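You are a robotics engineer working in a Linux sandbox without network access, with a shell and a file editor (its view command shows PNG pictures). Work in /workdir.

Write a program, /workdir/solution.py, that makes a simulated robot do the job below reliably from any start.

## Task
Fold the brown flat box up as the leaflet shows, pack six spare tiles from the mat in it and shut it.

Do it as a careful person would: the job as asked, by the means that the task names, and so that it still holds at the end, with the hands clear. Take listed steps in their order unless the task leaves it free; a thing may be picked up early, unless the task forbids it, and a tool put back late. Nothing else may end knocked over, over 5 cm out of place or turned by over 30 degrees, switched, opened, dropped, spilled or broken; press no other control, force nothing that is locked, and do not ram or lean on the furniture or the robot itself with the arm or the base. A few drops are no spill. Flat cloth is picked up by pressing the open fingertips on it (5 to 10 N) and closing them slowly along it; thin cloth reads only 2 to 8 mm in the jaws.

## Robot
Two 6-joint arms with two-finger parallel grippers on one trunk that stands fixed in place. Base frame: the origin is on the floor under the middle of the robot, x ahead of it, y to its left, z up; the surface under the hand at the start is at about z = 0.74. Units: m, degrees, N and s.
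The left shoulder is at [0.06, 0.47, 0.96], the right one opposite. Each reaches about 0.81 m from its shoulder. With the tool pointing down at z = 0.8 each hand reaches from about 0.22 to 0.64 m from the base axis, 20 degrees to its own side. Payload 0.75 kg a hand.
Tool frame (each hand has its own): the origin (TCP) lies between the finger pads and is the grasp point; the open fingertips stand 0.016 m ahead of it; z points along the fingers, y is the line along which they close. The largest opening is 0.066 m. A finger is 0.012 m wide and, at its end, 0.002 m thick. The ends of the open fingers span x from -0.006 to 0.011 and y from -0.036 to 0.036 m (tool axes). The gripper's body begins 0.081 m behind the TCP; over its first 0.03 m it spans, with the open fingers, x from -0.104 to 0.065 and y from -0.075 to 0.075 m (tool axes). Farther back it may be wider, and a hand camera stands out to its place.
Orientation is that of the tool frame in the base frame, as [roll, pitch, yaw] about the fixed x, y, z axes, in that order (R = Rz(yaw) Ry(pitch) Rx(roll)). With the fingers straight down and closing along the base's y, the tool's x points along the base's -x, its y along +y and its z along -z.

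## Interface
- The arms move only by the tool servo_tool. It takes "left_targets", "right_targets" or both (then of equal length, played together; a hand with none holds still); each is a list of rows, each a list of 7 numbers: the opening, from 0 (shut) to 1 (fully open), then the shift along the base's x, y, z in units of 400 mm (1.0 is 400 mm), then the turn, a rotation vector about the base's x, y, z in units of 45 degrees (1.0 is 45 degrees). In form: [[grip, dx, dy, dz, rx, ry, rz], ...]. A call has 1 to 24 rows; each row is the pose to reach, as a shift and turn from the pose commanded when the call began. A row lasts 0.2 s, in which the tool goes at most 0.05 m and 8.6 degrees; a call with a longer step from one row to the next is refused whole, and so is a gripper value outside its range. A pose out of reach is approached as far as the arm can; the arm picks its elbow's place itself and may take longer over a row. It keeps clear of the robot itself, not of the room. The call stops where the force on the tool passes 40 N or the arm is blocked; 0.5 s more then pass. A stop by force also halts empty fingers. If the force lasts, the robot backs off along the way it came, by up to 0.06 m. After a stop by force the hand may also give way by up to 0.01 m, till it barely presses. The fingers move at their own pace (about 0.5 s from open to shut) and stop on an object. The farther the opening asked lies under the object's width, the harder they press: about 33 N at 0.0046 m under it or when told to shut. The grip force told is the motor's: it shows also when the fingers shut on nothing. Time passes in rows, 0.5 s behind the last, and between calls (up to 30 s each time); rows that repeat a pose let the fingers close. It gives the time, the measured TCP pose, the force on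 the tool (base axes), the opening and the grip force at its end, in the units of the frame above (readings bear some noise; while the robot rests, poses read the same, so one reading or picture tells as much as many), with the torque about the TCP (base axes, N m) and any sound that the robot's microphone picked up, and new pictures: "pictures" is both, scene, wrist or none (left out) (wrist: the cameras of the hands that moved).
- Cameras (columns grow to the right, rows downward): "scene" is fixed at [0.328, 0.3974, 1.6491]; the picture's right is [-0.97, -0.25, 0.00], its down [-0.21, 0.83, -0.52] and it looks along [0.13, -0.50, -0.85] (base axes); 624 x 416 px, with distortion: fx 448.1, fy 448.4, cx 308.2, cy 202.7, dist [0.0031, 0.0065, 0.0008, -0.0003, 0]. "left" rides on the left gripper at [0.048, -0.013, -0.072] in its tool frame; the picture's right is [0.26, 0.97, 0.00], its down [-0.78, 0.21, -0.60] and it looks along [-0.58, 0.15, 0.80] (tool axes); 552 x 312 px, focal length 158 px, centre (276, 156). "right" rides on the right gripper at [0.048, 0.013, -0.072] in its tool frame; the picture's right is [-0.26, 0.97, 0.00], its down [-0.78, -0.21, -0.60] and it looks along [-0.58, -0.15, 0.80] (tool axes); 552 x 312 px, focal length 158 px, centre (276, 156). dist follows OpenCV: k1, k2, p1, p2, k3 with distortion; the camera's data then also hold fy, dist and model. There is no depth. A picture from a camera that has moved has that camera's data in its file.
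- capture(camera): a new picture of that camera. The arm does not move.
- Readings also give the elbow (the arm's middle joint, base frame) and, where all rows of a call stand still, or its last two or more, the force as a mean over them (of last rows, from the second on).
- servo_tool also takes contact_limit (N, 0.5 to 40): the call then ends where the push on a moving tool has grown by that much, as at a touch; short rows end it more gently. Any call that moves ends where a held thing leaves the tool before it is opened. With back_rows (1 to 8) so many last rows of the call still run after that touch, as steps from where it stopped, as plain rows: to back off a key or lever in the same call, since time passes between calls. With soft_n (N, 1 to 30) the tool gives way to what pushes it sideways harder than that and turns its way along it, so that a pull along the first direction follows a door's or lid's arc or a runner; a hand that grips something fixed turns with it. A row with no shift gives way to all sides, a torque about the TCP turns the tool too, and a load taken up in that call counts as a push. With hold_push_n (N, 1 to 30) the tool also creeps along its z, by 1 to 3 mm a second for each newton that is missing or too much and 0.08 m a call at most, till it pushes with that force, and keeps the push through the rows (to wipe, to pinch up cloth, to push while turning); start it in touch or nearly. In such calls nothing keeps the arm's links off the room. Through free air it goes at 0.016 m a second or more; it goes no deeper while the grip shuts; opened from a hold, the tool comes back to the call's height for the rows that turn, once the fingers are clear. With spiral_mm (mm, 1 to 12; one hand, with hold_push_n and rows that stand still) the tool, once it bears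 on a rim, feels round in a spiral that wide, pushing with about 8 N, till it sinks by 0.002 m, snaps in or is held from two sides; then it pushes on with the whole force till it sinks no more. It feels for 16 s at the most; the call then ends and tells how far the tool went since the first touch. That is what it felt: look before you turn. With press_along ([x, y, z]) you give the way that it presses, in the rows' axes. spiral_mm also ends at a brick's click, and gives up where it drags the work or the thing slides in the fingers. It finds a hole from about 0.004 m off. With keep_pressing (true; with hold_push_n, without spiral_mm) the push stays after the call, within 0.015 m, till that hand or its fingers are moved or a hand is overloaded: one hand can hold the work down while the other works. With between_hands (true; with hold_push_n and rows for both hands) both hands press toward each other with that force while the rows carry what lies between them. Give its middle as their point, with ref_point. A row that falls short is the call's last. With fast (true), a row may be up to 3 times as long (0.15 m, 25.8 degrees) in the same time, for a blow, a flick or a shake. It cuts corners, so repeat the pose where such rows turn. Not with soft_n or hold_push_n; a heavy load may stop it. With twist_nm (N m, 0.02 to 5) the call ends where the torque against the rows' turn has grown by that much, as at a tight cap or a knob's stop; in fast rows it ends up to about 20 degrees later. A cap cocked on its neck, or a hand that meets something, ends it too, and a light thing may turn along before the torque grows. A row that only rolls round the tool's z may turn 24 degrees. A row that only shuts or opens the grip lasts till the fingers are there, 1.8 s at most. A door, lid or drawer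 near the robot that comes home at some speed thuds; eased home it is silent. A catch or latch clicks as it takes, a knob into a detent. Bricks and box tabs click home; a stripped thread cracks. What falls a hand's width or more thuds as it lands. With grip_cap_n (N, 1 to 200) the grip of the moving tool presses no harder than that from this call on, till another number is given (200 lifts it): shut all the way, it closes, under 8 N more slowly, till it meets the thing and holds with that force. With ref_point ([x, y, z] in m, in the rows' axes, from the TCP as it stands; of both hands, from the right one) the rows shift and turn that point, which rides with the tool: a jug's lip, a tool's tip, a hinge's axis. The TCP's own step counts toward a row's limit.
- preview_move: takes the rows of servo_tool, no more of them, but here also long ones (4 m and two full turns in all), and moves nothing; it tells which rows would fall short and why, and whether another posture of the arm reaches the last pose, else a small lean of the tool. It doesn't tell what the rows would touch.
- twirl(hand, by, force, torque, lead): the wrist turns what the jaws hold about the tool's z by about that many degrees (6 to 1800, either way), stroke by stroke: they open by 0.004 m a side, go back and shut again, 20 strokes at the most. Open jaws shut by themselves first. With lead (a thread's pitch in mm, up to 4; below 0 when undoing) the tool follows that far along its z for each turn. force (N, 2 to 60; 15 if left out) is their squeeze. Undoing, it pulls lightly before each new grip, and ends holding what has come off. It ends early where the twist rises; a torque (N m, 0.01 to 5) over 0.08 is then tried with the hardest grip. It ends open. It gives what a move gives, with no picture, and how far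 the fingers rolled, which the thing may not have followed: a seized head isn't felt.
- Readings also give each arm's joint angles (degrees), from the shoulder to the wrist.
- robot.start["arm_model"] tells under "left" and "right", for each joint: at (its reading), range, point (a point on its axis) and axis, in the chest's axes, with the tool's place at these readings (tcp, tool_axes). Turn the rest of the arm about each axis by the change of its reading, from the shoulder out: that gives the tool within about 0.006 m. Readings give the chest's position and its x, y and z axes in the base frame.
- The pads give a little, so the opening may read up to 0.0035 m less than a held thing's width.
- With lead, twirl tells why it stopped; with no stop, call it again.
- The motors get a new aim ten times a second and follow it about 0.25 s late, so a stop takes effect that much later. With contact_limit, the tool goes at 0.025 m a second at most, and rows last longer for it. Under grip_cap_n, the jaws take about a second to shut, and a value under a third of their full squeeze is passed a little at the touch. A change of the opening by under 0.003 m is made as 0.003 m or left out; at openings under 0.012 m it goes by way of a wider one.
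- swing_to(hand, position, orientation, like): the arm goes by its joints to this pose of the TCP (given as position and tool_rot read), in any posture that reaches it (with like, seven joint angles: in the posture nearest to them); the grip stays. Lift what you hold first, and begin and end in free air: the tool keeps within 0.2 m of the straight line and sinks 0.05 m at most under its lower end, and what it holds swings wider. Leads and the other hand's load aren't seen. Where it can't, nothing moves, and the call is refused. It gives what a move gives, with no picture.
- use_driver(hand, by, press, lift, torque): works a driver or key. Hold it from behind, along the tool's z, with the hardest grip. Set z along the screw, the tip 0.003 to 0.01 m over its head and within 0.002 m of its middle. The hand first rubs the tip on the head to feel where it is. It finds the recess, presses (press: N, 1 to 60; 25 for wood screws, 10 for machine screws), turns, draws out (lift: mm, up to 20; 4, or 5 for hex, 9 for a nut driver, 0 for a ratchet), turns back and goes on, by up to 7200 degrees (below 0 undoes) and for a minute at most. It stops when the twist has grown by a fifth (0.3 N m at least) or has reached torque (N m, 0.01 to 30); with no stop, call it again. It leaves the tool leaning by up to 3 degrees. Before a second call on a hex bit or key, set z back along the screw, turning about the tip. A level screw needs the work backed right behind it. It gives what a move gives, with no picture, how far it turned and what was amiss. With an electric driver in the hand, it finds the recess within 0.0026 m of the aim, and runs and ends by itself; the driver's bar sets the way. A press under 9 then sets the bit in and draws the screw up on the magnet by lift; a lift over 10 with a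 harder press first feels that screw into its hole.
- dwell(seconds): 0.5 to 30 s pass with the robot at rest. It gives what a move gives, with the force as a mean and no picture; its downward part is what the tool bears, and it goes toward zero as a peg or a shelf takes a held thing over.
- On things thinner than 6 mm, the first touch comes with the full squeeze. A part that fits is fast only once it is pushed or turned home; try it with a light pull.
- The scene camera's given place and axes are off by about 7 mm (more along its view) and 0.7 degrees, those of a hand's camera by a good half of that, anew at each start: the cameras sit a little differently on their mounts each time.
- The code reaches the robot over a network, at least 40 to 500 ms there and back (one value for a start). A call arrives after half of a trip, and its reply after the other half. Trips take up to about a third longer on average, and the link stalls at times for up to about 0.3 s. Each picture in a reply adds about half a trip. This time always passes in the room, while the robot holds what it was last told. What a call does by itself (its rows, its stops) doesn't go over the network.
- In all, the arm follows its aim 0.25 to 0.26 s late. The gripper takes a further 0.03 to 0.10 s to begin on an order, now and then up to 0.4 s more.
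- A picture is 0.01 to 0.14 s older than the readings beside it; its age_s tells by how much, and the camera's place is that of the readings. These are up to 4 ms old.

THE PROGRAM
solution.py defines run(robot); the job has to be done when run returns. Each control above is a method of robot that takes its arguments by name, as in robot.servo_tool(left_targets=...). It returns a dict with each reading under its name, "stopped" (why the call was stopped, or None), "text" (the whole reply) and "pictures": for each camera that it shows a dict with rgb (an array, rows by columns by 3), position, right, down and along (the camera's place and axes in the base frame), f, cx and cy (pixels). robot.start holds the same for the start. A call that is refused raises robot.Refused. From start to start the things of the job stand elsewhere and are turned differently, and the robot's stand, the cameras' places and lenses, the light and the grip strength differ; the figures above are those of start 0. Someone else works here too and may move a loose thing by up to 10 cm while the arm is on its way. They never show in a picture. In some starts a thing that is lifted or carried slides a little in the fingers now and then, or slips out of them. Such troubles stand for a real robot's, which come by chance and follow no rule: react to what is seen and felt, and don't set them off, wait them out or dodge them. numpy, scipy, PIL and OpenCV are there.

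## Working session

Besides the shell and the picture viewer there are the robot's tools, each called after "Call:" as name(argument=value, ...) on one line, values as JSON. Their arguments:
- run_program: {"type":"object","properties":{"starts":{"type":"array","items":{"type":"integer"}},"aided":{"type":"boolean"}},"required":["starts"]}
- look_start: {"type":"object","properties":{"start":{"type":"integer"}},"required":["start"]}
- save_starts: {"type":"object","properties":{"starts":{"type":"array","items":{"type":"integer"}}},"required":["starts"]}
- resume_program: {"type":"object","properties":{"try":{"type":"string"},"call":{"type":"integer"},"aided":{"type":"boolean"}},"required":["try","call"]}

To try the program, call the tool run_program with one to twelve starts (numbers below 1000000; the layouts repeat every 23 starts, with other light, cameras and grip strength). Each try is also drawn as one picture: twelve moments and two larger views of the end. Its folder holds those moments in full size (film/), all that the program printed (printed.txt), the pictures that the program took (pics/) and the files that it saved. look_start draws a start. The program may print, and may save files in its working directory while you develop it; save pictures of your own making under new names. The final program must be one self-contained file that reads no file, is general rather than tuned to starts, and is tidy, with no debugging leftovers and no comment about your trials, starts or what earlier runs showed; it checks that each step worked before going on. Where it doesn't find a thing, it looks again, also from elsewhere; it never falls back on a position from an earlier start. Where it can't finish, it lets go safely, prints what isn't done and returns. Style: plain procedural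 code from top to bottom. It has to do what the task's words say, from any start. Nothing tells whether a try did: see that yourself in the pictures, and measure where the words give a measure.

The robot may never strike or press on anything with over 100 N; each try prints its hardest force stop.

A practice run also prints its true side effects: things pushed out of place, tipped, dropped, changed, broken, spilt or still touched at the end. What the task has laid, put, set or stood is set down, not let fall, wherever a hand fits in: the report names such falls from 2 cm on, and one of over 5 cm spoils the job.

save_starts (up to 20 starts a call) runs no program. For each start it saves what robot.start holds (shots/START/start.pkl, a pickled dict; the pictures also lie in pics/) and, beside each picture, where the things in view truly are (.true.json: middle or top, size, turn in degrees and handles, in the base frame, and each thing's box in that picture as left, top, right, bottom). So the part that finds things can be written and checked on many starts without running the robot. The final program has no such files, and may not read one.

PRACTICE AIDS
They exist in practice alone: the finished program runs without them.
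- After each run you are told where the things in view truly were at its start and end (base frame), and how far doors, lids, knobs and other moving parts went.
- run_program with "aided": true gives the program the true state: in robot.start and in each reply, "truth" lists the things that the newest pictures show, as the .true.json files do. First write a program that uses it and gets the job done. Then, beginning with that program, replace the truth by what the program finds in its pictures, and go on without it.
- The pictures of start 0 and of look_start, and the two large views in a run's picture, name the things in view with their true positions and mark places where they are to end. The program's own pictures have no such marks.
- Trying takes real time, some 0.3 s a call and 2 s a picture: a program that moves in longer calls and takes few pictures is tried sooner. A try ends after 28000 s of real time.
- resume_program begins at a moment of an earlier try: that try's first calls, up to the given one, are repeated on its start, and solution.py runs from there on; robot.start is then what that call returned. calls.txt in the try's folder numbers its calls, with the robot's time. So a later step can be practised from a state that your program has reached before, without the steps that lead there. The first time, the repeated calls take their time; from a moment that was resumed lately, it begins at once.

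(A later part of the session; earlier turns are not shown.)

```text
truly, at the start (base frame, m): brown flat box middle [0.443, -0.14, 0.741], turned 166.0 degrees; spare tile middle [0.372, 0.229, 0.757], turned 79.0 degrees; brown flat box inside top [0.443, -0.141, 0.743], turned 166.0 degrees; spare tile middle [0.541, 0.212, 0.757], turned 78.0 degrees; spare tile middle [0.363, 0.146, 0.757], turned 81.0 degrees; spare tile middle [0.448, 0.137, 0.757], turned 86.0 degrees; spare tile middle [0.532, 0.128, 0.757], turned 88.0 degrees; spare tile middle [0.456, 0.221, 0.757], turned 91.0 degrees; brown flat box right front ear middle [0.347, -0.015, 0.741], turned to -0.0 degrees (shut 90.0, open 0.0); brown flat box right side middle [0.324, -0.11, 0.741], turned to 0.0 degrees (shut 90.0, open 0.0); brown flat box front wall middle [0.466, -0.047, 0.741], turned to -0.0 degrees (shut 90.0, open 0.0); brown flat box wall top middle [0.472, -0.023, 0.741], turned to -0.0 degrees (shut 90.0, open 0.0); brown flat box inner wall middle [0.478, 0.001, 0.741], turned to 0.0 degrees (shut 90.0, open 0.0); brown flat box right back ear middle [0.301, -0.202, 0.741], turned to 0.0 degrees (shut 90.0, open 0.0); brown flat box back wall middle [0.42, -0.233, 0.741], turned to -0.0 degrees (shut 90.0, open 0.0); mat middle [0.452, 0.179, 0.744], turned 84.0 degrees
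truly, at the end (base frame, m): brown flat box inside top [0.336, -0.161, 0.743], turned -138.0 degrees; brown flat box right lid wing middle [0.265, -0.229, 0.765], turned to 87.5 degrees (shut 90.0, open 0.0); brown flat box right side middle [0.259, -0.229, 0.763], turned to 89.5 degrees (shut 90.0, open 0.0); brown flat box back wall middle [0.385, -0.215, 0.763], turned to 89.0 degrees (shut 90.0, open 0.0); mat middle [0.452, 0.179, 0.744], turned 84.0 degrees; brown flat box lid middle [0.339, -0.164, 0.781], turned to 93.7 degrees (shut 90.0, open 0.0); brown flat box wall top middle [0.287, -0.108, 0.785], turned to 90.5 degrees (shut 90.0, open 0.0); brown flat box lid flap middle [0.292, -0.113, 0.761], turned to 86.2 degrees (shut 90.0, open 0.0); brown flat box inner wall middle [0.289, -0.11, 0.763], turned to 88.6 degrees (shut 90.0, open 0.0); brown flat box front wall middle [0.285, -0.105, 0.763], turned to 89.3 degrees (shut 90.0, open 0.0); brown flat box left side middle [0.409, -0.092, 0.763], turned to 91.4 degrees (shut 90.0, open 0.0); orange work t-shirt middle [0.562, -0.718, 0.784], its own corners (two of the hem, then the upper outer ends) [[0.57, -0.812, 0.743], [0.544, -0.708, 0.742], [0.691, -0.799, 0.752], [0.503, -0.787, 0.741]], the middle of its top edge [0.594, -0.608, 0.745], 12% lying open
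truly, parts that move: brown flat box right front ear turns from 90 (shut) to 0 (open) degrees: -0 at the start, -13.5 to 157.6 on the way, 89.5 at the end; brown flat box right side turns from 90 (shut) to 0 (open) degrees: 0 at the start, 0 to 141.1 on the way, 89.5 at the end; brown flat box front wall turns from 90 (shut) to 0 (open) degrees: -0 at the start, -2.6 to 91.9 on the way, 89.3 at the end; brown flat box wall top turns from 90 (shut) to 0 (open) degrees: -0 at the start, -0.2 to 106.1 on the way, 90.5 at the end; brown flat box inner wall turns from 90 (shut) to 0 (open) degrees: 0 at the start, -4.9 to 107 on the way, 88.6 at the end; brown flat box right back ear turns from 90 (shut) to 0 (open) degrees: 0 at the start, -13.4 to 158.1 on the way, 90 at the end; brown flat box back wall turns from 90 (shut) to 0 (open) degrees: -0 at the start, -0.3 to 90.6 on the way, 89 at the end; brown flat box lid turns from 90 (shut) to 0 (open) degrees: 0 at the start, -0.1 to 93.8 on the way, 93.7 at the end

start 505: the program ran to its end; ended at 2199 s after 1161 calls; force stops 0; side effects: none; picture: runs/104_start505/film.png
truly, at the start (base frame, m): brown flat box middle [0.405, -0.144, 0.741], turned 140.0 degrees; spare tile middle [0.467, 0.195, 0.757], turned 9.0 degrees; brown flat box inside top [0.403, -0.145, 0.743], turned 140.0 degrees; spare tile middle [0.385, 0.107, 0.757], turned 6.0 degrees; spare tile middle [0.469, 0.11, 0.757], turned -4.0 degrees; spare tile middle [0.38, 0.277, 0.757], turned -1.0 degrees; spare tile middle [0.383, 0.192, 0.757], turned 4.0 degrees; spare tile middle [0.464, 0.28, 0.757], turned -3.0 degrees; brown flat box right side middle [0.311, -0.064, 0.741], turned to 0.0 degrees (shut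 90.0, open 0.0); brown flat box right front ear middle [0.374, 0.011, 0.741], turned to -0.0 degrees (shut 90.0, open 0.0); brown flat box front wall middle [0.467, -0.071, 0.741], turned to -0.0 degrees (shut 90.0, open 0.0); mat middle [0.425, 0.193, 0.744], turned 2.0 degrees; brown flat box wall top middle [0.483, -0.052, 0.741], turned to -0.0 degrees (shut 90.0, open 0.0); brown flat box right back ear middle [0.249, -0.136, 0.741], turned to 0.0 degrees (shut 90.0, open 0.0); brown flat box inner wall middle [0.498, -0.033, 0.741], turned to 0.0 degrees (shut 90.0, open 0.0); brown flat box back wall middle [0.343, -0.217, 0.741], turned to -0.0 degrees (shut 90.0, open 0.0)
truly, at the end (base frame, m): brown flat box inside top [0.338, -0.167, 0.743], turned -140.0 degrees; brown flat box right lid wing middle [0.265, -0.232, 0.765], turned to 87.5 degrees (shut 90.0, open 0.0); brown flat box right side middle [0.26, -0.231, 0.763], turned to 89.4 degrees (shut 90.0, open 0.0); brown flat box back wall middle [0.385, -0.222, 0.763], turned to 89.3 degrees (shut 90.0, open 0.0); mat middle [0.425, 0.193, 0.744], turned 2.0 degrees; brown flat box lid middle [0.341, -0.17, 0.781], turned to 93.4 degrees (shut 90.0, open 0.0); brown flat box wall top middle [0.291, -0.111, 0.784], turned to 92.7 degrees (shut 90.0, open 0.0); brown flat box lid flap middle [0.296, -0.117, 0.761], turned to 86.5 degrees (shut 90.0, open 0.0); brown flat box inner wall middle [0.294, -0.114, 0.763], turned to 86.4 degrees (shut 90.0, open 0.0); brown flat box front wall middle [0.289, -0.109, 0.763], turned to 89.3 degrees (shut 90.0, open 0.0); brown flat box left side middle [0.415, -0.1, 0.763], turned to 89.5 degrees (shut 90.0, open 0.0); orange work t-shirt middle [0.562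, -0.718, 0.784], its own corners (two of the hem, then the upper outer ends) [[0.57, -0.812, 0.743], [0.544, -0.708, 0.742], [0.691, -0.799, 0.752], [0.503, -0.787, 0.741]], the middle of its top edge [0.594, -0.608, 0.745], 12% lying open
truly, parts that move: brown flat box right side turns from 90 (shut) to 0 (open) degrees: 0 at the start, 0 to 137.4 on the way, 89.4 at the end; brown flat box right front ear turns from 90 (shut) to 0 (open) degrees: -0 at the start, -6.4 to 159.7 on the way, 89.5 at the end; brown flat box front wall turns from 90 (shut) to 0 (open) degrees: -0 at the start, -1.7 to 89.9 on the way, 89.3 at the end; brown flat box wall top turns from 90 (shut) to 0 (open) degrees: -0 at the start, -0.2 to 108.1 on the way, 92.7 at the end; brown flat box right back ear turns from 90 (shut) to 0 (open) degrees: 0 at the start, -6.3 to 158.1 on the way, 89.5 at the end; brown flat box inner wall turns from 90 (shut) to 0 (open) degrees: 0 at the start, -4.5 to 108.4 on the way, 86.4 at the end; brown flat box back wall turns from 90 (shut) to 0 (open) degrees: -0 at the start, -0.6 to 90.6 on the way, 89.3 at the end; brown flat box left lid wing turns from 90 (shut) to 0 (open) degrees: 0 at the start, 0 to 110.2 on the way, 87.4 at the end

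start 506: the program ran to its end; ended at 2070 s after 1192 calls; force stops 0; side effects: none; picture: runs/104_start506/film.png
truly, at the start (base frame, m): brown flat box middle [0.436, -0.271, 0.741], turned 171.0 degrees; spare tile middle [0.39, 0.056, 0.757], turned -7.0 degrees; brown flat box inside top [0.436, -0.273, 0.743], turned 171.0 degrees; spare tile middle [0.473, 0.04, 0.757], turned -17.0 degrees; spare tile middle [0.489, 0.123, 0.757], turned -4.0 degrees; spare tile middle [0.505, 0.207, 0.757], turned -16.0 degrees; spare tile middle [0.406, 0.139, 0.757], turned -9.0 degrees; spare tile middle [0.422, 0.223, 0.757], turned -14.0 degrees; mat middle [0.447, 0.131, 0.744], turned -11.0 degrees; brown flat box right front ear middle [0.33, -0.155, 0.741], turned to -0.0 degrees (shut 90.0, open 0.0); brown flat box right side middle [0.315, -0.252, 0.741], turned to 0.0 degrees (shut 90.0, open 0.0); brown flat box wall top middle [0.455, -0.152, 0.741], turned to -0.0 degrees (shut 90.0, open 0.0); brown flat box inner wall middle [0.459, -0.128, 0.741], turned to 0.0 degrees (shut 90.0, open 0.0); brown flat box front wall middle [0.451, -0.176, 0.741], turned to -0.0 degrees (shut 90.0, open 0.0); brown flat box right back ear middle [0.3, -0.346, 0.741], turned to 0.0 degrees (shut 90.0, open 0.0); brown flat box back wall middle [0.422, -0.366, 0.741], turned to -0.0 degrees (shut 90.0, open 0.0)
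truly, at the end (base frame, m): brown flat box inside top [0.361, -0.171, 0.743], turned -140.0 degrees; brown flat box right lid wing middle [0.287, -0.236, 0.765], turned to 87.5 degrees (shut 90.0, open 0.0); brown flat box right side middle [0.282, -0.235, 0.763], turned to 89.5 degrees (shut 90.0, open 0.0); brown flat box back wall middle [0.408, -0.228, 0.763], turned to 88.2 degrees (shut 90.0, open 0.0); brown flat box lid middle [0.364, -0.175, 0.781], turned to 94.5 degrees (shut 90.0, open 0.0); mat middle [0.447, 0.131, 0.744], turned -11.0 degrees; brown flat box wall top middle [0.315, -0.115, 0.784], turned to 92.7 degrees (shut 90.0, open 0.0); brown flat box lid flap middle [0.32, -0.121, 0.761], turned to 85.2 degrees (shut 90.0, open 0.0); brown flat box inner wall middle [0.317, -0.118, 0.763], turned to 86.3 degrees (shut 90.0, open 0.0); brown flat box front wall middle [0.313, -0.113, 0.763], turned to 89.3 degrees (shut 90.0, open 0.0); brown flat box left side middle [0.438, -0.105, 0.763], turned to 89.6 degrees (shut 90.0, open 0.0)
truly, parts that move: brown flat box right front ear turns from 90 (shut) to 0 (open) degrees: -0 at the start, -18.2 to 160.1 on the way, 89.5 at the end; brown flat box right side turns from 90 (shut) to 0 (open) degrees: 0 at the start, 0 to 142.7 on the way, 89.5 at the end; brown flat box wall top turns from 90 (shut) to 0 (open) degrees: -0 at the start, -0.2 to 112.6 on the way, 92.7 at the end; brown flat box inner wall turns from 90 (shut) to 0 (open) degrees: 0 at the start, -4.6 to 108.2 on the way, 86.3 at the end; brown flat box front wall turns from 90 (shut) to 0 (open) degrees: -0 at the start, -1.1 to 89.9 on the way, 89.3 at the end; brown flat box right back ear turns from 90 (shut) to 0 (open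) degrees: 0 at the start, -18.2 to 158.8 on the way, 90 at the end; brown flat box back wall turns from 90 (shut) to 0 (open) degrees: -0 at the start, -0.4 to 90.6 on the way, 88.2 at the end; brown flat box lid turns from 90 (shut) to 0 (open) degrees: -0 at the start, -0 to 94.5 on the way, 94.5 at the end

start 507: the program ran to its end; ended at 2273 s after 1343 calls; force stops 1, the hardest at 40 N; side effects: none; picture: runs/104_start507/film.png
truly, at the start (base frame, m): brown flat box middle [0.419, -0.244, 0.741], turned 141.0 degrees; spare tile middle [0.459, 0.21, 0.757], turned 0.0 degrees; brown flat box inside top [0.418, -0.245, 0.743], turned 141.0 degrees; spare tile middle [0.382, 0.118, 0.757], turned 7.0 degrees; spare tile middle [0.375, 0.203, 0.757], turned 2.0 degrees; spare tile middle [0.388, 0.033, 0.757], turned 9.0 degrees; spare tile middle [0.472, 0.04, 0.757], turned -1.0 degrees; spare tile middle [0.465, 0.125, 0.757], turned 12.0 degrees; brown flat box right side middle [0.324, -0.166, 0.741], turned to 0.0 degrees (shut 90.0, open 0.0); brown flat box right front ear middle [0.386, -0.09, 0.741], turned to -0.0 degrees (shut 90.0, open 0.0); brown flat box front wall middle [0.48, -0.17, 0.741], turned to -0.0 degrees (shut 90.0, open 0.0); brown flat box right back ear middle [0.263, -0.239, 0.741], turned to 0.0 degrees (shut 90.0, open 0.0); brown flat box wall top middle [0.495, -0.15, 0.741], turned to -0.0 degrees (shut 90.0, open 0.0); brown flat box back wall middle [0.358, -0.318, 0.741], turned to 0.0 degrees (shut 90.0, open 0.0); brown flat box inner wall middle [0.511, -0.132, 0.741], turned to 0.0 degrees (shut 90.0, open 0.0); brown flat box left side middle [0.514, -0.322, 0.741], turned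 to 0.0 degrees (shut 90.0, open 0.0)
truly, at the end (base frame, m): brown flat box inside top [0.338, -0.16, 0.743], turned -140.0 degrees; brown flat box right lid wing middle [0.263, -0.224, 0.765], turned to 87.4 degrees (shut 90.0, open 0.0); brown flat box right side middle [0.258, -0.224, 0.763], turned to 89.4 degrees (shut 90.0, open 0.0); brown flat box back wall middle [0.384, -0.216, 0.763], turned to 90.2 degrees (shut 90.0, open 0.0); brown flat box lid middle [0.34, -0.163, 0.781], turned to 92.5 degrees (shut 90.0, open 0.0); mat middle [0.424, 0.121, 0.744], turned 5.0 degrees; brown flat box wall top middle [0.291, -0.104, 0.784], turned to 91.4 degrees (shut 90.0, open 0.0); brown flat box lid flap middle [0.296, -0.11, 0.761], turned to 87.7 degrees (shut 90.0, open 0.0); brown flat box inner wall middle [0.294, -0.107, 0.763], turned to 87.7 degrees (shut 90.0, open 0.0); brown flat box front wall middle [0.289, -0.102, 0.763], turned to 89.3 degrees (shut 90.0, open 0.0); brown flat box left side middle [0.415, -0.094, 0.763], turned to 89.4 degrees (shut 90.0, open 0.0)
truly, parts that move: brown flat box right side turns from 90 (shut) to 0 (open) degrees: 0 at the start, 0 to 140.6 on the way, 89.4 at the end; brown flat box right front ear turns from 90 (shut) to 0 (open) degrees: -0 at the start, -12.9 to 156.8 on the way, 89.5 at the end; brown flat box front wall turns from 90 (shut) to 0 (open) degrees: -0 at the start, -4.5 to 93 on the way, 89.3 at the end; brown flat box right back ear turns from 90 (shut) to 0 (open) degrees: 0 at the start, -12.8 to 158.2 on the way, 89.7 at the end; brown flat box wall top turns from 90 (shut) to 0 (open) degrees: -0 at the start, -0.2 to 110.6 on the way, 91.4 at the end; brown flat box back wall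 turns from 90 (shut) to 0 (open) degrees: 0 at the start, -0.6 to 90.6 on the way, 90.2 at the end; brown flat box inner wall turns from 90 (shut) to 0 (open) degrees: 0 at the start, -3.9 to 108.2 on the way, 87.7 at the end; brown flat box left side turns from 90 (shut) to 0 (open) degrees: 0 at the start, 0 to 138.1 on the way, 89.4 at the end

start 508: the program ran to its end; ended at 1730 s after 1094 calls; force stops 4, the hardest at 40 N; side effects: none; picture: runs/104_start508/film.png
truly, at the start (base frame, m): brown flat box middle [0.391, -0.255, 0.741], turned -108.0 degrees; spare tile middle [0.404, 0.017, 0.757], turned 145.0 degrees; brown flat box inside top [0.393, -0.256, 0.743], turned -108.0 degrees; spare tile middle [0.333, 0.062, 0.757], turned 143.0 degrees; spare tile middle [0.379, 0.134, 0.757], turned 155.0 degrees; spare tile middle [0.45, 0.088, 0.757], turned 150.0 degrees; spare tile middle [0.495, 0.16, 0.757], turned 152.0 degrees; spare tile middle [0.424, 0.205, 0.757], turned 142.0 degrees; mat middle [0.414, 0.111, 0.744], turned 148.0 degrees; brown flat box front wall middle [0.3, -0.225, 0.741], turned to -0.0 degrees (shut 90.0, open 0.0); brown flat box wall top middle [0.277, -0.217, 0.741], turned to -0.0 degrees (shut 90.0, open 0.0); brown flat box inner wall middle [0.253, -0.209, 0.741], turned to -0.0 degrees (shut 90.0, open 0.0); brown flat box left front ear middle [0.337, -0.108, 0.741], turned to -0.0 degrees (shut 90.0, open 0.0); brown flat box left side middle [0.43, -0.138, 0.741], turned to 0.0 degrees (shut 90.0, open 0.0); brown flat box right front ear middle [0.26, -0.341, 0.741], turned to -0.0 degrees (shut 90.0, open 0.0); brown flat box right side middle [0.352, -0.372, 0.741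], turned to 0.0 degrees (shut 90.0, open 0.0)
truly, at the end (base frame, m): brown flat box inside top [0.354, -0.171, 0.743], turned -141.0 degrees; brown flat box right lid wing middle [0.279, -0.233, 0.765], turned to 87.5 degrees (shut 90.0, open 0.0); brown flat box right side middle [0.274, -0.234, 0.763], turned to 89.4 degrees (shut 90.0, open 0.0); brown flat box back wall middle [0.4, -0.227, 0.763], turned to 90.1 degrees (shut 90.0, open 0.0); brown flat box lid middle [0.356, -0.173, 0.781], turned to 92.6 degrees (shut 90.0, open 0.0); mat middle [0.414, 0.111, 0.744], turned 148.0 degrees; brown flat box wall top middle [0.308, -0.114, 0.784], turned to 92.4 degrees (shut 90.0, open 0.0); brown flat box lid flap middle [0.313, -0.12, 0.761], turned to 87.6 degrees (shut 90.0, open 0.0); brown flat box inner wall middle [0.311, -0.117, 0.763], turned to 86.6 degrees (shut 90.0, open 0.0); brown flat box front wall middle [0.306, -0.112, 0.763], turned to 89.3 degrees (shut 90.0, open 0.0); brown flat box left side middle [0.432, -0.106, 0.763], turned to 89.4 degrees (shut 90.0, open 0.0)
truly, parts that move: brown flat box front wall turns from 90 (shut) to 0 (open) degrees: -0 at the start, -0.7 to 89.9 on the way, 89.3 at the end; brown flat box wall top turns from 90 (shut) to 0 (open) degrees: -0 at the start, -0.2 to 111.8 on the way, 92.4 at the end; brown flat box inner wall turns from 90 (shut) to 0 (open) degrees: -0 at the start, -3.6 to 102.7 on the way, 86.6 at the end; brown flat box left front ear turns from 90 (shut) to 0 (open) degrees: -0 at the start, -6.4 to 156.4 on the way, 89.5 at the end; brown flat box left side turns from 90 (shut) to 0 (open) degrees: 0 at the start, 0 to 139.1 on the way, 89.4 at the end; brown flat box right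 front ear turns from 90 (shut) to 0 (open) degrees: -0 at the start, -13.5 to 158.3 on the way, 89.5 at the end; brown flat box right side turns from 90 (shut) to 0 (open) degrees: 0 at the start, 0 to 140.9 on the way, 89.4 at the end; brown flat box back wall turns from 90 (shut) to 0 (open) degrees: -0 at the start, -0.3 to 90.6 on the way, 90.1 at the end

start 509: the program ran to its end; ended at 1684 s after 1036 calls; force stops 0; side effects: none; picture: runs/104_start509/film.png
truly, at the start (base frame, m): brown flat box middle [0.39, -0.268, 0.741], turned -178.0 degrees; spare tile middle [0.467, 0.156, 0.757], turned -43.0 degrees; brown flat box inside top [0.39, -0.27, 0.743], turned -178.0 degrees; spare tile middle [0.296, 0.074, 0.757], turned -34.0 degrees; spare tile middle [0.415, 0.089, 0.757], turned -31.0 degrees; spare tile middle [0.362, 0.023, 0.757], turned -44.0 degrees; spare tile middle [0.349, 0.141, 0.757], turned -36.0 degrees; spare tile middle [0.401, 0.208, 0.757], turned -41.0 degrees; mat middle [0.382, 0.115, 0.744], turned -38.0 degrees; brown flat box inner wall middle [0.384, -0.124, 0.741], turned to 0.0 degrees (shut 90.0, open 0.0); brown flat box wall top middle [0.385, -0.148, 0.741], turned to -0.0 degrees (shut 90.0, open 0.0); brown flat box front wall middle [0.386, -0.173, 0.741], turned to -0.0 degrees (shut 90.0, open 0.0); brown flat box right front ear middle [0.263, -0.176, 0.741], turned to -0.0 degrees (shut 90.0, open 0.0); brown flat box right side middle [0.267, -0.274, 0.741], turned to 0.0 degrees (shut 90.0, open 0.0); brown flat box left front ear middle [0.508, -0.165, 0.741], turned to -0.0 degrees (shut 90.0, open 0.0); brown flat box left side middle [0.513, -0.263, 0.741], turned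 to 0.0 degrees (shut 90.0, open 0.0)
truly, at the end (base frame, m): brown flat box inside top [0.354, -0.17, 0.743], turned -140.0 degrees; brown flat box right lid wing middle [0.279, -0.233, 0.765], turned to 87.4 degrees (shut 90.0, open 0.0); brown flat box right side middle [0.274, -0.233, 0.763], turned to 89.4 degrees (shut 90.0, open 0.0); brown flat box back wall middle [0.4, -0.225, 0.763], turned to 90.1 degrees (shut 90.0, open 0.0); brown flat box lid middle [0.356, -0.172, 0.781], turned to 92.7 degrees (shut 90.0, open 0.0); mat middle [0.382, 0.115, 0.744], turned -38.0 degrees; brown flat box wall top middle [0.308, -0.113, 0.785], turned to 89.4 degrees (shut 90.0, open 0.0); brown flat box lid flap middle [0.312, -0.119, 0.761], turned to 87.5 degrees (shut 90.0, open 0.0); brown flat box inner wall middle [0.31, -0.116, 0.764], turned to 89.6 degrees (shut 90.0, open 0.0); brown flat box front wall middle [0.305, -0.111, 0.763], turned to 89.3 degrees (shut 90.0, open 0.0); brown flat box left side middle [0.431, -0.104, 0.763], turned to 89.4 degrees (shut 90.0, open 0.0)
truly, parts that move: brown flat box inner wall turns from 90 (shut) to 0 (open) degrees: 0 at the start, -5.4 to 109.3 on the way, 89.6 at the end; brown flat box wall top turns from 90 (shut) to 0 (open) degrees: -0 at the start, -0.1 to 102.8 on the way, 89.4 at the end; brown flat box front wall turns from 90 (shut) to 0 (open) degrees: -0 at the start, -1.3 to 90.3 on the way, 89.3 at the end; brown flat box right front ear turns from 90 (shut) to 0 (open) degrees: -0 at the start, -19.3 to 159.1 on the way, 89.5 at the end; brown flat box right side turns from 90 (shut) to 0 (open) degrees: 0 at the start, 0 to 143.3 on the way, 89.4 at the end; brown flat box left front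 ear turns from 90 (shut) to 0 (open) degrees: -0 at the start, -10.9 to 155.7 on the way, 89.5 at the end; brown flat box left side turns from 90 (shut) to 0 (open) degrees: 0 at the start, 0 to 140.5 on the way, 89.4 at the end; brown flat box back wall turns from 90 (shut) to 0 (open) degrees: -0 at the start, -0.6 to 90.6 on the way, 90.1 at the end
```

```bash
cd /workdir; cp final_v4.py solution.py; for s in 242 500; do echo == $s; sed -n '/STEP 12/,$p' runs/104_start$s/log.txt | cut -c1-260 | grep -v "^   miss\|  call" | head -90; done
```

```text
== 242
MARK 664 STEP 12 packing the tiles t1067
675 t1086 moved F [ 0  0 -3] gap 62.1/0 tip [100   1  70]  box[ 0 -3]-1 t0
680  slot  0 seen [] true []
695 t1115 gripped F [0 1 9] gap 44.2/27 tip [-117 -269   12]  box[ 1 -5]+0 t0
   tile [332.   76.   -0.8   8. ]
700 t1123 lowered F [-1 -3  3] gap 44.2/28 tip [ -74 -160    4]  box[ 1 -5]+0 t0
711 t1141 gripped F [0 0 5] gap 44.2/27 tip [ -75 -161    6]  box[ 1 -5]+0 t0
   tile [ 359.   -37.  -145.2    1.5]
SABOTAGE (54, 8, 6)
MISHAP 715 sabotage
727  slot  0 seen [(56, 4)] true [(60, 6, 12, 0)]
739 t1187 gripped F [1 0 9] gap 44.2/27 tip [56  6  7]  box[-1 -5]+0 t0
   tile [ 346.8 -247.2   34.4    1.5]
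742 t1192 lowered F [7 0 7] gap 44.2/27 tip [ 58 -18   7]  box[-1 -5]+0 t0
748  slot  1 seen [(58, -20)] true [(61, -16, 12, 0)]
763 t1221 gripped F [0 0 7] gap 44.2/27 tip [-193 -229   14]  box[ 0 -6]+0 t0
   tile [417.   86.   12.6   8. ]
767 t1228 lowered F [ 0 -9  6] gap 44.2/27 tip [ -73 -157    6]  box[ 0 -6]+0 t0
779 t1247 gripped F [-2 -2  7] gap 44.2/28 tip [ -75 -157    8]  box[ 0 -6]+0 t0
   tile [ 360.   -38.  -145.3    1.5]
SABOTAGE None
782 t1255 lowered F [ 4  0 16] gap 44.2/27 tip [54 41 10]  box[ 1 -6]+0 t0
788  slot  2 seen [(58, -20), (56, 37)] true [(60, -15, 12, 0), (58, 41, 12, 0)]
803 t1283 gripped F [ 2 -6  3] gap 44.2/27 tip [-265 -190   14]  box[ 1 -7]+0 t0
   tile [500.   96.    0.5   8. ]
806 t1289 lowered F [-1  0  7] gap 44.2/27 tip [ -74 -156    7]  box[ 1 -7]+0 t0
820 t1310 gripped F [3 1 4] gap 44.2/27 tip [ -72 -154    6]  box[ 1 -7]+0 t0
   tile [ 362.   -41.  -145.1    1.5]
SABOTAGE (-30, -30, 6)
MISHAP 823 sabotage
837  slot  2 seen [(58, -19), (55, 38), (-29, -37)] true [(61, -16, 12, 0), (58, 40, 12, 0), (-26, -33, 12, 0)]
854 t1364 gripped F [-2  0 10] gap 44.2/27 tip [-28 -35   6]  box[-1 -6]+0 t0
   tile [ 392.  -164.8   35.1    1.5]
857 t1372 lowered F [-1  0  0] gap 44.2/27 tip [-55 -18   7]  box[-1 -6]+0 t0
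864  slot  3 seen [(-56, -20), (58, -20), (55, 38)] true [(61, -15, 12, 0), (58, 41, 12, 0), (-52, -16, 12, 0)]
878 t1402 gripped F [ 1  1 10] gap 44.2/27 tip [-156 -342   12] tuck=71(70) box[ 0 -7]+0 t0
   tile [323.  159.    9.8   8. ]
882 t1409 lowered F [ 1 -2  4] gap 44.2/27 tip [ -74 -157    4]  box[ 0 -7]+0 t0
894 t1428 gripped F [-1  0  6] gap 44.2/27 tip [ -75 -155    7]  box[ 0 -7]+0 t0
   tile [ 361.   -39.  -145.7    1.5]
SABOTAGE None
897 t1435 lowered F [ 1 -1 12] gap 44.2/27 tip [-53  40   9]  box[ 0 -7]+0 t0
904  slot  4 seen [(58, -20), (56, 38), (-56, -21), (-53, 36)] true [(61, -15, 12, 0), (58, 41, 12, 0), (-51, -16, 12, 0), (-48, 40, 12, 0)]
920 t1466 gripped F [ 0 -1  6] gap 44.2/27 tip [-231 -304   13]  box[ 0 -7]+0 t0
   tile [407.4 169.6   8.3   8. ]
925 t1475 lowered F [ 0 -1  7] gap 44.2/27 tip [ -74 -156    5]  box[ 0 -7]+0 t0
937 t1494 gripped F [0 0 7] gap 44.2/28 tip [ -74 -155    6]  box[ 0 -7]+0 t0
   tile [ 362.   -39.  -146.1    1.5]
SABOTAGE None
940 t1502 lowered F [ 7 -2 21] gap 44.2/27 tip [-1 42 14]  box[ 0 -7]+0 t0
946  slot  5 seen [(57, -20), (54, 38), (-56, -21), (0, 38), (-55, 36)] true [(60, -15, 12, 0), (59, 42, 12, 0), (-51, -15, 12, 0), (-48, 40, 12, 0), (3, 42, 12, 0)]
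964 t1535 gripped F [ 2 -4  5] gap 44.2/26 tip [-306 -265   13]  box[ 0 -7]-1 t0
   tile [490.5 181.6 -87.3   8. ]
969 t1544 lowered F [ 1 -5  5] gap 44.2/27 tip [ -74 -156    7]  box[ 0 -7]-1 t0
982 t1564 gripped F [-1 -1  6] gap 44.2/27 tip [ -76 -153    9]  box[ 0 -7]-1 t0
   tile [ 363.   -41.  -145.4    1.5]
SABOTAGE (56, -40, 6)
MISHAP 984 a move was cut short: stopped in row 6 (right hand): the force on the tool passed its limit at 47 N (the readings are from after the stop); the commanded pose is now the measured one
MISHAP 1004 a move was cut short: stopped in row 1 (right hand): the force on the tool passed its limit at 41 N (the readings are from after the stop); the commanded pose is now the measured one
1023 t1631 moved F [ 1  0 -3] gap 62.4/0 tip [100   2  79] rim=95(87) inner=84(93) box[-2 -5]+0 t0
1027  slot  5 seen [(-56, -19), (-1, 39), (-55, 37), (54, 39), (56, -19)] true [(60, -14, 12, 0), (60, 42, 12, 0), (-50, -15, 12, 0), (-48, 40, 12, 0), (4, 42, 12, 0), (45, -5, 30, 0)]
MISHAP 1056 only 5 tiles are in the box, and no other is in sight
1072  slot  5 seen [(-57, -20), (-2, 39), (-55, 37), (55, 39), (56, -18)] true [(60, -15, 12, 0), (60, 41, 12, 0), (-50, -16, 12, 0), (-48, 39, 12, 0), (4, 42, 12, 0), (45, -6, 30, 0)]
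MISHAP 1101 only 5 tiles are in the box, and no other is in sight
1116  slot  5 seen [(-57, -19), (-1, 39), (-56, 37), (55, 39), (56, -18)] true [(61, -14, 12, 0), (60, 42, 12, 0), (-49, -16, 12, 0), (-48, 40, 12, 0), (4, 42, 12, 0), (45, -5, 30, 0)]
MISHAP 1150 only 5 tiles are in the box, and no other is in sight
1163  slot  5 seen [(-57, -20), (-1, 39), (-55, 37), (54, 39), (56, -18)] true [(60, -16, 12, 0), (59, 40, 12, 0), (-50, -18, 12, 0), (-49, 37, 12, 0), (3, 40, 12, 0), (44, -7, 30, 0)]
MISHAP 1194 only 5 tiles are in the box, and no other is in sight
FAILED packing the tiles only 5 tiles are in the box, and no other is in sight
MARK 1194 t1895
MARK 1199 end
== 500
MARK 702 STEP 12 packing the tiles t1143
713 t1163 moved F [ 1  0 -3] gap 62.6/0 tip [102   0  70]  box[3 0]+1 t0
718  slot  0 seen [] true []
734 t1192 gripped F [ 3 -3 19] gap 66.0/0 tip [-210 -229   28]  box[ 5 -1]+1 t0
   tile [434.   95.   42.7   8. ]
742  slot  0 seen [] true []
757 t1226 gripped F [ 1  4 11] gap 44.5/23 tip [-227 -250   13]  box[ 5 -2]+1 t0
   tile [435. 119.  40.   8.]
762 t1235 lowered F [1 1 1] gap 44.5/23 tip [ -76 -162    5]  box[ 5 -2]+1 t0
775 t1256 gripped F [2 1 4] gap 44.2/22 tip [ -78 -165    5]  box[ 5 -2]+1 t0
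   tile [ 361.   -33.  -145.     1.5]
SABOTAGE (54, 8, 6)
MISHAP 779 sabotage
791  slot  0 seen [(55, -2)] true [(52, 2, 12, 0)]
805 t1304 gripped F [0 0 4] gap 44.2/22 tip [54  0  7]  box[ 5 -1]+1 t0
   tile [ 346.1 -245.9   34.1    1.5]
808 t1309 lowered F [2 0 7] gap 44.2/22 tip [ 56 -18   7]  box[ 4 -1]+1 t0
815  slot  1 seen [(58, -20)] true [(54, -16, 12, 0)]
829 t1340 gripped F [1 1 7] gap 44.2/22 tip [-197 -314   12]  box[ 5 -1]+1 t0
   tile [374.  154.   40.4   8. ]
833 t1348 lowered F [-1 -6  1] gap 44.2/23 tip [ -76 -157    5]  box[ 5 -1]+1 t0
846 t1369 gripped F [0 0 5] gap 44.2/22 tip [ -78 -161    7]  box[ 5 -1]+1 t0
   tile [ 362.   -38.  -146.4    1.5]
SABOTAGE None
849 t1377 lowered F [ 2  3 14] gap 44.2/22 tip [54 40  8]  box[ 5 -1]+1 t0
855  slot  2 seen [(57, 38), (57, -19)] true [(55, -15, 12, 0), (53, 40, 12, 0)]
872 t1409 gripped F [0 1 5] gap 44.2/23 tip [-297 -248   12]  box[ 5 -2]+1 t0
   tile [492.  156.  -43.1   8. ]
877 t1417 lowered F [ 0 -6  1] gap 44.2/23 tip [ -76 -164    4]  box[ 5 -2]+1 t0
889 t1438 gripped F [3 1 3] gap 44.2/22 tip [ -76 -164    8]  box[ 5 -2]+1 t0
   tile [ 358.   -35.  -145.8    1.5]
SABOTAGE None
892 t1445 lowered F [ 5  1 13] gap 44.2/22 tip [-54  41   9]  box[ 5 -2]+1 t0
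898  slot  3 seen [(57, -19), (-55, 38), (56, 38)] true [(55, -15, 12, 0), (53, 41, 12, 0), (-55, 39, 12, 0)]
914 t1477 gripped F [ 1 -3  3] gap 44.2/22 tip [-379 -265   14]  box[ 5 -2]+1 t0
   tile [553.3 216.4 -40.4   8. ]
919 t1486 lowered F [-1 -1  6] gap 44.2/21 tip [ -78 -160    5]  box[ 5 -2]+1 t0
932 t1507 gripped F [1 0 4] gap 44.2/22 tip [ -79 -160    7]  box[ 5 -2]+1 t0
   tile [ 362.   -37.  -146.7    1.5]
SABOTAGE None
935 t1515 lowered F [3 0 9] gap 44.2/22 tip [ 0 42  9]  box[ 5 -2]+1 t0
942  slot  4 seen [(57, -20), (-55, 37), (2, 38), (56, 38)] true [(55, -15, 12, 0), (53, 41, 12, 0), (-55, 39, 12, 0), (-1, 43, 12, 0)]
963 t1554 gripped F [ 1 -1  7] gap 44.2/22 tip [-278 -331   13]  box[ 5 -3]+1 t0
   tile [433.  215.  -38.7   8. ]
967 t1562 lowered F [-1 -1  1] gap 44.2/22 tip [ -75 -159    4]  box[ 5 -3]+1 t0
979 t1582 gripped F [-1  0  3] gap 44.2/23 tip [ -78 -159    7]  box[ 5 -3]+1 t0
   tile [ 361.   -39.  -146.2    1.5]
SABOTAGE (56, -40, 6)
MISHAP 981 a move was cut short: stopped in row 7 (right hand): the force on the tool passed its limit at 40 N (the readings are from after the stop); the commanded pose is now the measured one
1005 t1625 moved F [ 1  1 -2] gap 61.9/0 tip [100   0  82] rim=95(87) inner=84(93) box[ 2 -2]+1 t0
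1010  slot  4 seen [(-56, 40), (2, 40), (56, 40), (56, -17)] true [(57, -14, 12, 0), (55, 42, 12, 0), (-54, 41, 12, 0), (1, 43, 12, 0), (57, -34, 30, 0)]
1029 t1661 gripped F [ 1 -3  4] gap 44.2/22 tip [-365 -343   12]  box[ 3 -4]+0 t0
   tile [493.  276.   39.5   8. ]
1033 t1670 lowered F [-1 -4  1] gap 44.2/22 tip [ -76 -155    6]  box[ 3 -4]+0 t0
1046 t1691 gripped F [2 1 4] gap 44.2/22 tip [ -81 -159   11]  box[ 3 -4]+0 t0
   tile [ 361.   -36.  -145.9    1.5]
1049 t1699 lowered F [ 8  2 17] gap 44.2/23 tip [  0 -18  12]  box[ 3 -4]+0 t0
1055  slot  5 seen [(1, -21), (-55, 39), (2, 40), (56, 40), (56, -17)] true [(57, -13, 12, 0), (54, 43, 12, 0), (-54, 42, 12, 0), (1, 44, 12, 0), (56, -32, 30, 0), (0, -16, 12, 0)]
MISHAP 1091 only 5 tiles are in the box, and no other is in sight
1104  slot  4 seen [(0, -20), (1, 40), (-56, 40), (56, 40), (64, -39)] true [(55, -12, 12, 0), (53, 44, 12, 0), (-55, 43, 12, 0), (0, 45, 12, 0), (55, -32, 30, 0), (-2, -15, 12, 0)]
1112 t1792 slid F [ 6 -5 16] gap 0.3/1 tip [ 49 -29  40]  box[ 6 -5]+0 t0
1118  slot  5 seen [(-55, 40), (1, 40), (56, 40), (-3, -20), (54, -18)] true [(53, -13, 12, 0), (53, 43, 12, 0), (-55, 42, 12, 0), (0, 44, 12, 0), (42, -18, 30, 0), (-4, -16, 12, 0)]
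MISHAP 1153 only 5 tiles are in the box, and no other is in sight
1167  slot  5 seen [(-55, 39), (1, 40), (56, 40), (-4, -20), (54, -22)] true [(53, -13, 12, 0), (53, 43, 12, 0), (-56, 42, 12, 0), (-1, 44, 12, 0), (42, -18, 30, 0), (-4, -16, 12, 0)]
MISHAP 1202 only 5 tiles are in the box, and no other is in sight
1217  slot  5 seen [(-56, 39), (1, 40), (56, 40), (-4, -20), (55, -21)] true [(53, -13, 12, 0), (53, 43, 12, 0), (-55, 42, 12, 0), (0, 44, 12, 0), (41, -18, 30, 0), (-4, -16, 12, 0)]
MISHAP 1252 only 5 tiles are in the box, and no other is in sight
1268  slot  5 seen [(-56, 40), (1, 40), (56, 41), (-4, -20), (55, -22)] true [(53, -10, 12, 0), (53, 46, 12, 0), (-55, 44, 12, 0), (0, 46, 12, 0), (42, -16, 30, 0), (-4, -13, 12, 0)]
MISHAP 1305 only 5 tiles are in the box, and no other is in sight
1320  slot  5 seen [(2, 40), (-56, 40), (55, 40), (-3, -20), (54, -21)] true [(53, -11, 12, 0), (53, 45, 12, 0), (-55, 44, 12, 0), (0, 46, 12, 0), (42, -16, 30, 0), (-4, -14, 12, 0)]
MISHAP 1359 only 5 tiles are in the box, and no other is in sight
FAILED packing the tiles only 5 tiles are in the box, and no other is in sight
MARK 1359 t2157
MARK 1364 end
```

```bash
cd /workdir && sed -n '/STEP 13/,$p' runs/104_start502/log.txt | cut -c1-250 | grep -v "^   miss" | head -120
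```

```text
MARK 974 STEP 13 shutting the lid t1721
982 t1738 moved F [ 0  0 -4] gap 62.2/0 tip [100  -3  80]  box[1 0]-1 t0
992 t1759 held F [ -2 -10  17] gap 1.8/33 tip [-100  -23   27]  box[ 1 -4]+0 t0
1002 t1774 pinch F [ 6 -4  2] gap 2.2/14 tip [ -1 265  21] tuck=66(68) box[-2 -5]+0 t0
1006 t1782 lifted F [11  4  3] gap 2.5/14 tip [  1 107 192] tuck=54(68) lid=14(0) bearL=88(83) box[-2 -5]+0 t0
1009 t1788 rest F [ 1  0 -3] gap 40.5/0 tip [ -1 207 166] tuck=62(66) bearL=84(83) box[2 1]-1 t0
1016 t1805 leaned F [-5  3  0] gap 66.0/0 tip [100  10 123] bearL=90(83) box[3 1]-1 t0
1026 t1820 left off F [-3  1 -1] gap 66.0/0 tip [101  13 122] lid=32(34) tuck=62(69) bearR=90(83) box[-6  8]+5 t0
1030 t1824 wings 54 55 F [ 0  0 -3] gap 0.0/26 tip [-111    6  117]  box[-6  8]+5 t0
1034 t1827 wings 54 75 F [-2  9 -3] gap 0.0/26 tip [-105    2  115] wingL=68(57) wingR=78(61) box[-5  9]+5 t0
1040 t1832 wings 54 92 F [-9  7  0] gap 0.0/26 tip [-102    2  116] wingL=72(57) wingR=108(61) box[-7  8]+6 t0
1044 t1836 wings 47 92 F [-7  1  5] gap 0.0/26 tip [-98  -7 107] wingR=111(61) lid=42(34) box[-9  6]+6 t0
1050 t1841 wings 40 92 F [-9 -4  9] gap 0.0/26 tip [-102  -12   93] wingL=64(57) wingR=114(61) lid=44(34) bearL=98(83) bearR=98(83) box[-9  7]+6 t0
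1053 t1843 e33 9.5 F [-12   8  12] gap 0.0/26 tip [-106  -13   88] wingL=60(57) bearL=102(83) bearR=102(83) box[-10   8]+7 t0
MISHAP 1053 a wing of the lid rests on its side
   FIX 1063 lid 23 61
   FIX 1063 wingR 69 54
   FIX 1063 back 48 69
   FIX 1064 lid 23 59
   FIX 1064 wingR 69 53
   FIX 1064 back 48 71
   FIX box 1064 [-142.2   95.8] 0.003385499308649287 (60, 0.48655020382525205)
   NOFIT 1068 (158, 0.3427297567869947)
   NOFIT 1069 (147, 0.37584126555986297)
MISHAP 1069 the box was lost from sight
   FIX 1080 back 21 33
   FIX 1080 wingR 69 60
[(-8.1, 21, -4, 0.54), (18.5, 34, 21, 0.88), (16.8, 38, 15, 0.86), (19.6, 33, 23, 0.88), (19.4, 28, 32, 0.89), (2.9, 48, 56, 0.67), (3.6, 90, 66, 0.78), (4.1, 91, 81, 0.78), (2.2, 90, 82, 0.67)]
1080 t1919 lid seen 33 23 F [ 1  1 -2] gap 66.0/0 tip [ 42 -58 131] bearR=84(83) back=21(33) wingR=69(60) box[ 3 -3]-1 t0
   FIX 1084 wingL 61 50
   FIX 1084 back 21 33
   FIX 1089 wingL 61 50
   FIX 1089 back 21 33
1089 t1938 moved F [ 0  0 -2] gap 62.0/0 tip [-103    2   75] bearL=84(83) wingL=61(50) box[4 0]-1 t0
  call 1092 stopped in row 22 (left hand): the force on the tool passed its limit at 40 N (the readings are from after the stop) (hand on the other arm); the commanded pose is now the measured one
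MISHAP 1092 a move was cut short: stopped in row 22 (left hand): the force on the tool passed its limit at 40 N (the readings are from after the stop) (hand on the other arm); the commanded pose is now the measured one
   FIX 1105 lid 41 33
   FIX 1109 wingR 69 60
   FIX 1109 back 21 34
[(-1.1, 26, 3, 0.59), (-2.9, 30, -2, 0.58), (19.2, 39, 16, 0.8), (23.6, 34, 23, 0.86), (11.3, 55, 33, 0.71), (-3.4, 64, 44, 0.58), (3.3, 91, 64, 0.64), (2.6, 89, 85, 0.7), (2.9, 91, 88, 0.62)]
1109 t2008 lid seen 34 23 F [-1 -1 -2] gap 66.0/0 tip [101 -89 132]  box[ 2 -1]-1 t0
   FIX 1115 back 21 32
1120 t2033 held F [ 0  5 17] gap 2.0/32 tip [-100  -24   27] back=21(32) wingL=61(56) box[-2 -2]-1 t0
1129 t2052 leaned F [-4  3 -1] gap 66.0/0 tip [ 99  12 122] wingR=60(61) tuck=68(69) box[ 1 -1]-1 t0
   FIX 1132 lid 71 57
   FIX 1136 lid 71 59
1138 t2067 left off F [-1  1 -2] gap 66.0/0 tip [ 95  11 121] tuck=68(66) lid=71(59) bearR=87(83) bearL=88(83) box[-5  8]+6 t0
1144 t2073 wings 54 55 F [0 1 2] gap 0.0/25 tip [-112    7  119]  box[-5  9]+6 t0
1150 t2078 wings 54 75 F [-5 -2 -3] gap 0.0/26 tip [-106    4  117] wingR=65(61) lid=75(59) sideR=92(89) box[-1 14]+6 t0
1156 t2083 wings 54 92 F [-16  -9   5] gap 0.0/25 tip [-114   10  117] wingL=65(58) lid=77(59) box[ 7 16]+5 t0
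1162 t2089 wings 47 92 F [-15  -9  13] gap 0.0/26 tip [-117    8  107] wingL=61(58) wingR=61(61) lid=84(59) box[10 17]+4 t0
1168 t2094 wings 40 92 F [-17   6   4] gap 0.0/26 tip [-118    1   94] wingL=51(58) wingR=51(61) lid=91(59) box[ 8 18]+3 t0
1171 t2096 e33 3.7 F [-17   0  13] gap 0.0/26 tip [-119   -3   86] wingL=38(58) wingR=39(61) lid=96(59) box[ 8 18]+3 t0
1175 t2101 e19 F [ 0  0 -2] gap 0.0/26 tip [-133  -21   89] wingL=10(87) wingR=11(87) lid=102(69) box[ 6 25]+5 t0
   FIX 1178 lid 101 75
1182 t2115 left on F [-2 -7  0] gap 31.0/0 tip [  0 -55  82] tuck=68(71) wingR=2(87) lid=101(75) box[-7 16]+0 t0
1188 t2123 backstop F [-5  5 -2] gap 66.0/0 tip [-1 83 33] tuck=73(71) back=65(90) lid=94(75) box[-6 14]+1 t0
1191 t2125 e20 F [-3 -9  2] gap 31.2/1 tip [  0 -48  78] tuck=93(71) box[-6 14]+1 t0
1195 t2128 e15 F [ 0 -1  6] gap 31.8/2 tip [  0 -47  70] tuck=98(71) lid=98(75) box[-6 14]+1 t0
1200 t2132 e10 F [0 2 9] gap 31.8/2 tip [  0 -49  61] lid=101(75) box[-6 14]+1 t0
1203 t2136 shifted F [2 8 2] gap 46.7/1 tip [  0 -66  61] tuck=68(71) box[-9 16]+1 t0
1206 t2139 pressed F [ -6 -13  25] gap 46.0/0 tip [  0 -65  59] rim=94(87) inner=85(93) box[-9 16]+1 t0
1210 t2144 released F [ 2  6 -2] gap 46.5/0 tip [  0 -95 104] lid=65(75) box[-9 17]+1 t0
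1213 t2147 clear F [ 1  5 -1] gap 46.5/0 tip [  0 -96 105] lid=60(75) back=34(90) wingR=16(87) wingL=15(87) box[-9 17]+0 t0
   FIX 1218 wingR 17 60
   FIX 1218 lid 59 41
[(0.0, 0, 0, 0.42), (-6.4, 34, -1, 0.55), (7.0, 48, 4, 0.66), (12.2, 51, 22, 0.72), (14.6, 45, 41, 0.74), (-7.4, 64, 41, 0.52), (6.7, 90, 60, 0.69), (9.7, 91, 84, 0.8), (4.2, 90, 88, 0.62)]
1218 t2156 lid seen 45 41 F [ 0 -1  2] gap 66.0/0 tip [107 -73 131] wingR=17(60) lid=59(41) box[ 1 -3]+0 t0
   FIX 1221 wingR 17 60
   FIX 1221 lid 59 41
   FIX 1227 wingR 17 60
   FIX 1227 lid 59 41
1227 t2174 moved F [ 1  0 -3] gap 62.0/0 tip [102   3  79]  box[ 1 -1]-1 t0
   FIX 1233 wingR 17 53
1238 t2197 held F [ 3 12 16] gap 2.5/34 tip [-101  -25   27] wingR=17(53) box[-4  1]-3 t0
   FIX 1246 wingR 17 66
   FIX 1246 wingL 16 56
   FIX 1246 tuck 68 78
1248 t2222 leaned F [-4  2 -1] gap 66.0/0 tip [101  16 121] wingR=17(66) wingL=16(56) tuck=68(78) box[0 1]-1 t0
   FIX 1251 wingR 17 66
   FIX 1251 tuck 68 78
   FIX 1251 lid 82 52
   FIX 1251 wingL 16 56
   FIX 1256 wingR 17 66
   FIX 1256 wingL 16 59
   FIX 1256 tuck 68 78
   FIX 1256 lid 82 53
1258 t2240 left off F [-1  1 -1] gap 66.0/0 tip [ 99  21 121] wingL=16(59) lid=82(53) box[ 7 -7]+0 t0
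1262 t2243 wings 54 55 F [ 0  6 -3] gap 0.0/24 tip [-110    4  116] wingL=18(59) box[ 7 -7]+0 t0
1265 t2245 wings 54 75 F [ 0  5 -3] gap 0.0/24 tip [-105    1  114]  box[ 8 -7]+1 t0
1268 t2248 wings 54 92 F [ 0  5 -3] gap 0.0/23 tip [-99   0 113]  box[10 -5]+1 t0
1271 t2250 wings 47 92 F [ 0  6 -3] gap 0.0/24 tip [-98  -8 104] lid=91(53) box[10 -5]+2 t0
1274 t2252 wings 40 92 F [0 1 1] gap 0.0/24 tip [-99 -15  95] lid=98(53) box[11 -5]+2 t0
1277 t2254 e33 -0.4 F [0 0 2] gap 0.0/24 tip [-97 -20  87] wingR=24(66) lid=105(53) box[11 -5]+2 t0
1281 t2258 e19 F [ 0  4 -3] gap 0.0/24 tip [-132  -22   90] wingR=2(87) wingL=2(87) lid=110(69) box[11 -5]+2 t0
   FIX 1284 tuck 68 81
   FIX 1284 lid 110 75
1289 t2273 left on F [-3 -6  0] gap 31.0/0 tip [  1 -55  82] tuck=68(81) lid=109(75) box[12 -1]+0 t0
  call 1290 stopped in row 20 (right hand): the force on the tool passed its limit at 42 N (the readings are from after the stop); the commanded pose is now the measured one
MISHAP 1290 a move was cut short: stopped in row 20 (right hand): the force on the tool passed its limit at 42 N (the readings are from after the stop); the commanded pose is now the measured one
   FIX 1301 lid 74 83
   FIX 1302 lid 74 83
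   FIX 1305 tuck 68 59
   FIX 1305 lid 74 85
[(3.2, -11, -12, 0.62), (-12.7, 29, 9, 0.54), (-14.6, 34, 3, 0.52), (-2.2, 35, 17, 0.59), (1.8, 54, 50, 0.63), (12.0, 49, 59, 0.73), (7.1, 89, 56, 0.62), (13.6, 91, 85, 0.84), (12.7, 89, 82, 0.8)]
1305 t2316 lid seen 91 85 F [-3  3 -2] gap 66.0/0 tip [   6 -138  128] tuck=68(59) lid=74(85) wingR=16(88) box[11 -2]+0 t0
   FIX 1315 tuck 68 84
   FIX 1315 lid 74 57
   FIX 1315 wingL 15 59
[(5.1, -11, -12, 0.63), (-10.0, 32, 6, 0.55), (-13.1, 37, 1, 0.53), (-8.8, 40, 15, 0.53), (12.5, 48, 59, 0.71), (14.8, 50, 57, 0.74), (6.9, 89, 56, 0.63), (12.3, 90, 86, 0.78), (11.8, 89, 84, 0.76)]
1315 t2342 lid seen 50 57 F [ 1  0 -2] gap 66.0/0 tip [   0 -144  133] tuck=68(84) lid=74(57) wingL=15(59) box[ 7 -1]+0 t0
   FIX 1316 tuck 68 86
   FIX 1316 lid 74 56
   FIX 1316 wingL 15 59
[(6.2, -10, -14, 0.64), (-12.6, 31, 6, 0.53), (-14.6, 34, 3, 0.51), (-11.6, 38, 17, 0.5), (15.3, 50, 57, 0.73), (17.7, 51, 56, 0.75), (8.4, 90, 56, 0.67), (14.4, 90, 74, 0.82), (11.7, 89, 83, 0.75)]
1316 t2342 lid seen 51 56 F [ 1  0 -2] gap 66.0/0 tip [  -2 -143  135]  box[9 0]+0 t0
   FIX 1321 wingR 16 54
   FIX 1321 tuck 68 86
   FIX 1321 lid 74 56
   FIX 1328 wingR 16 54
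```

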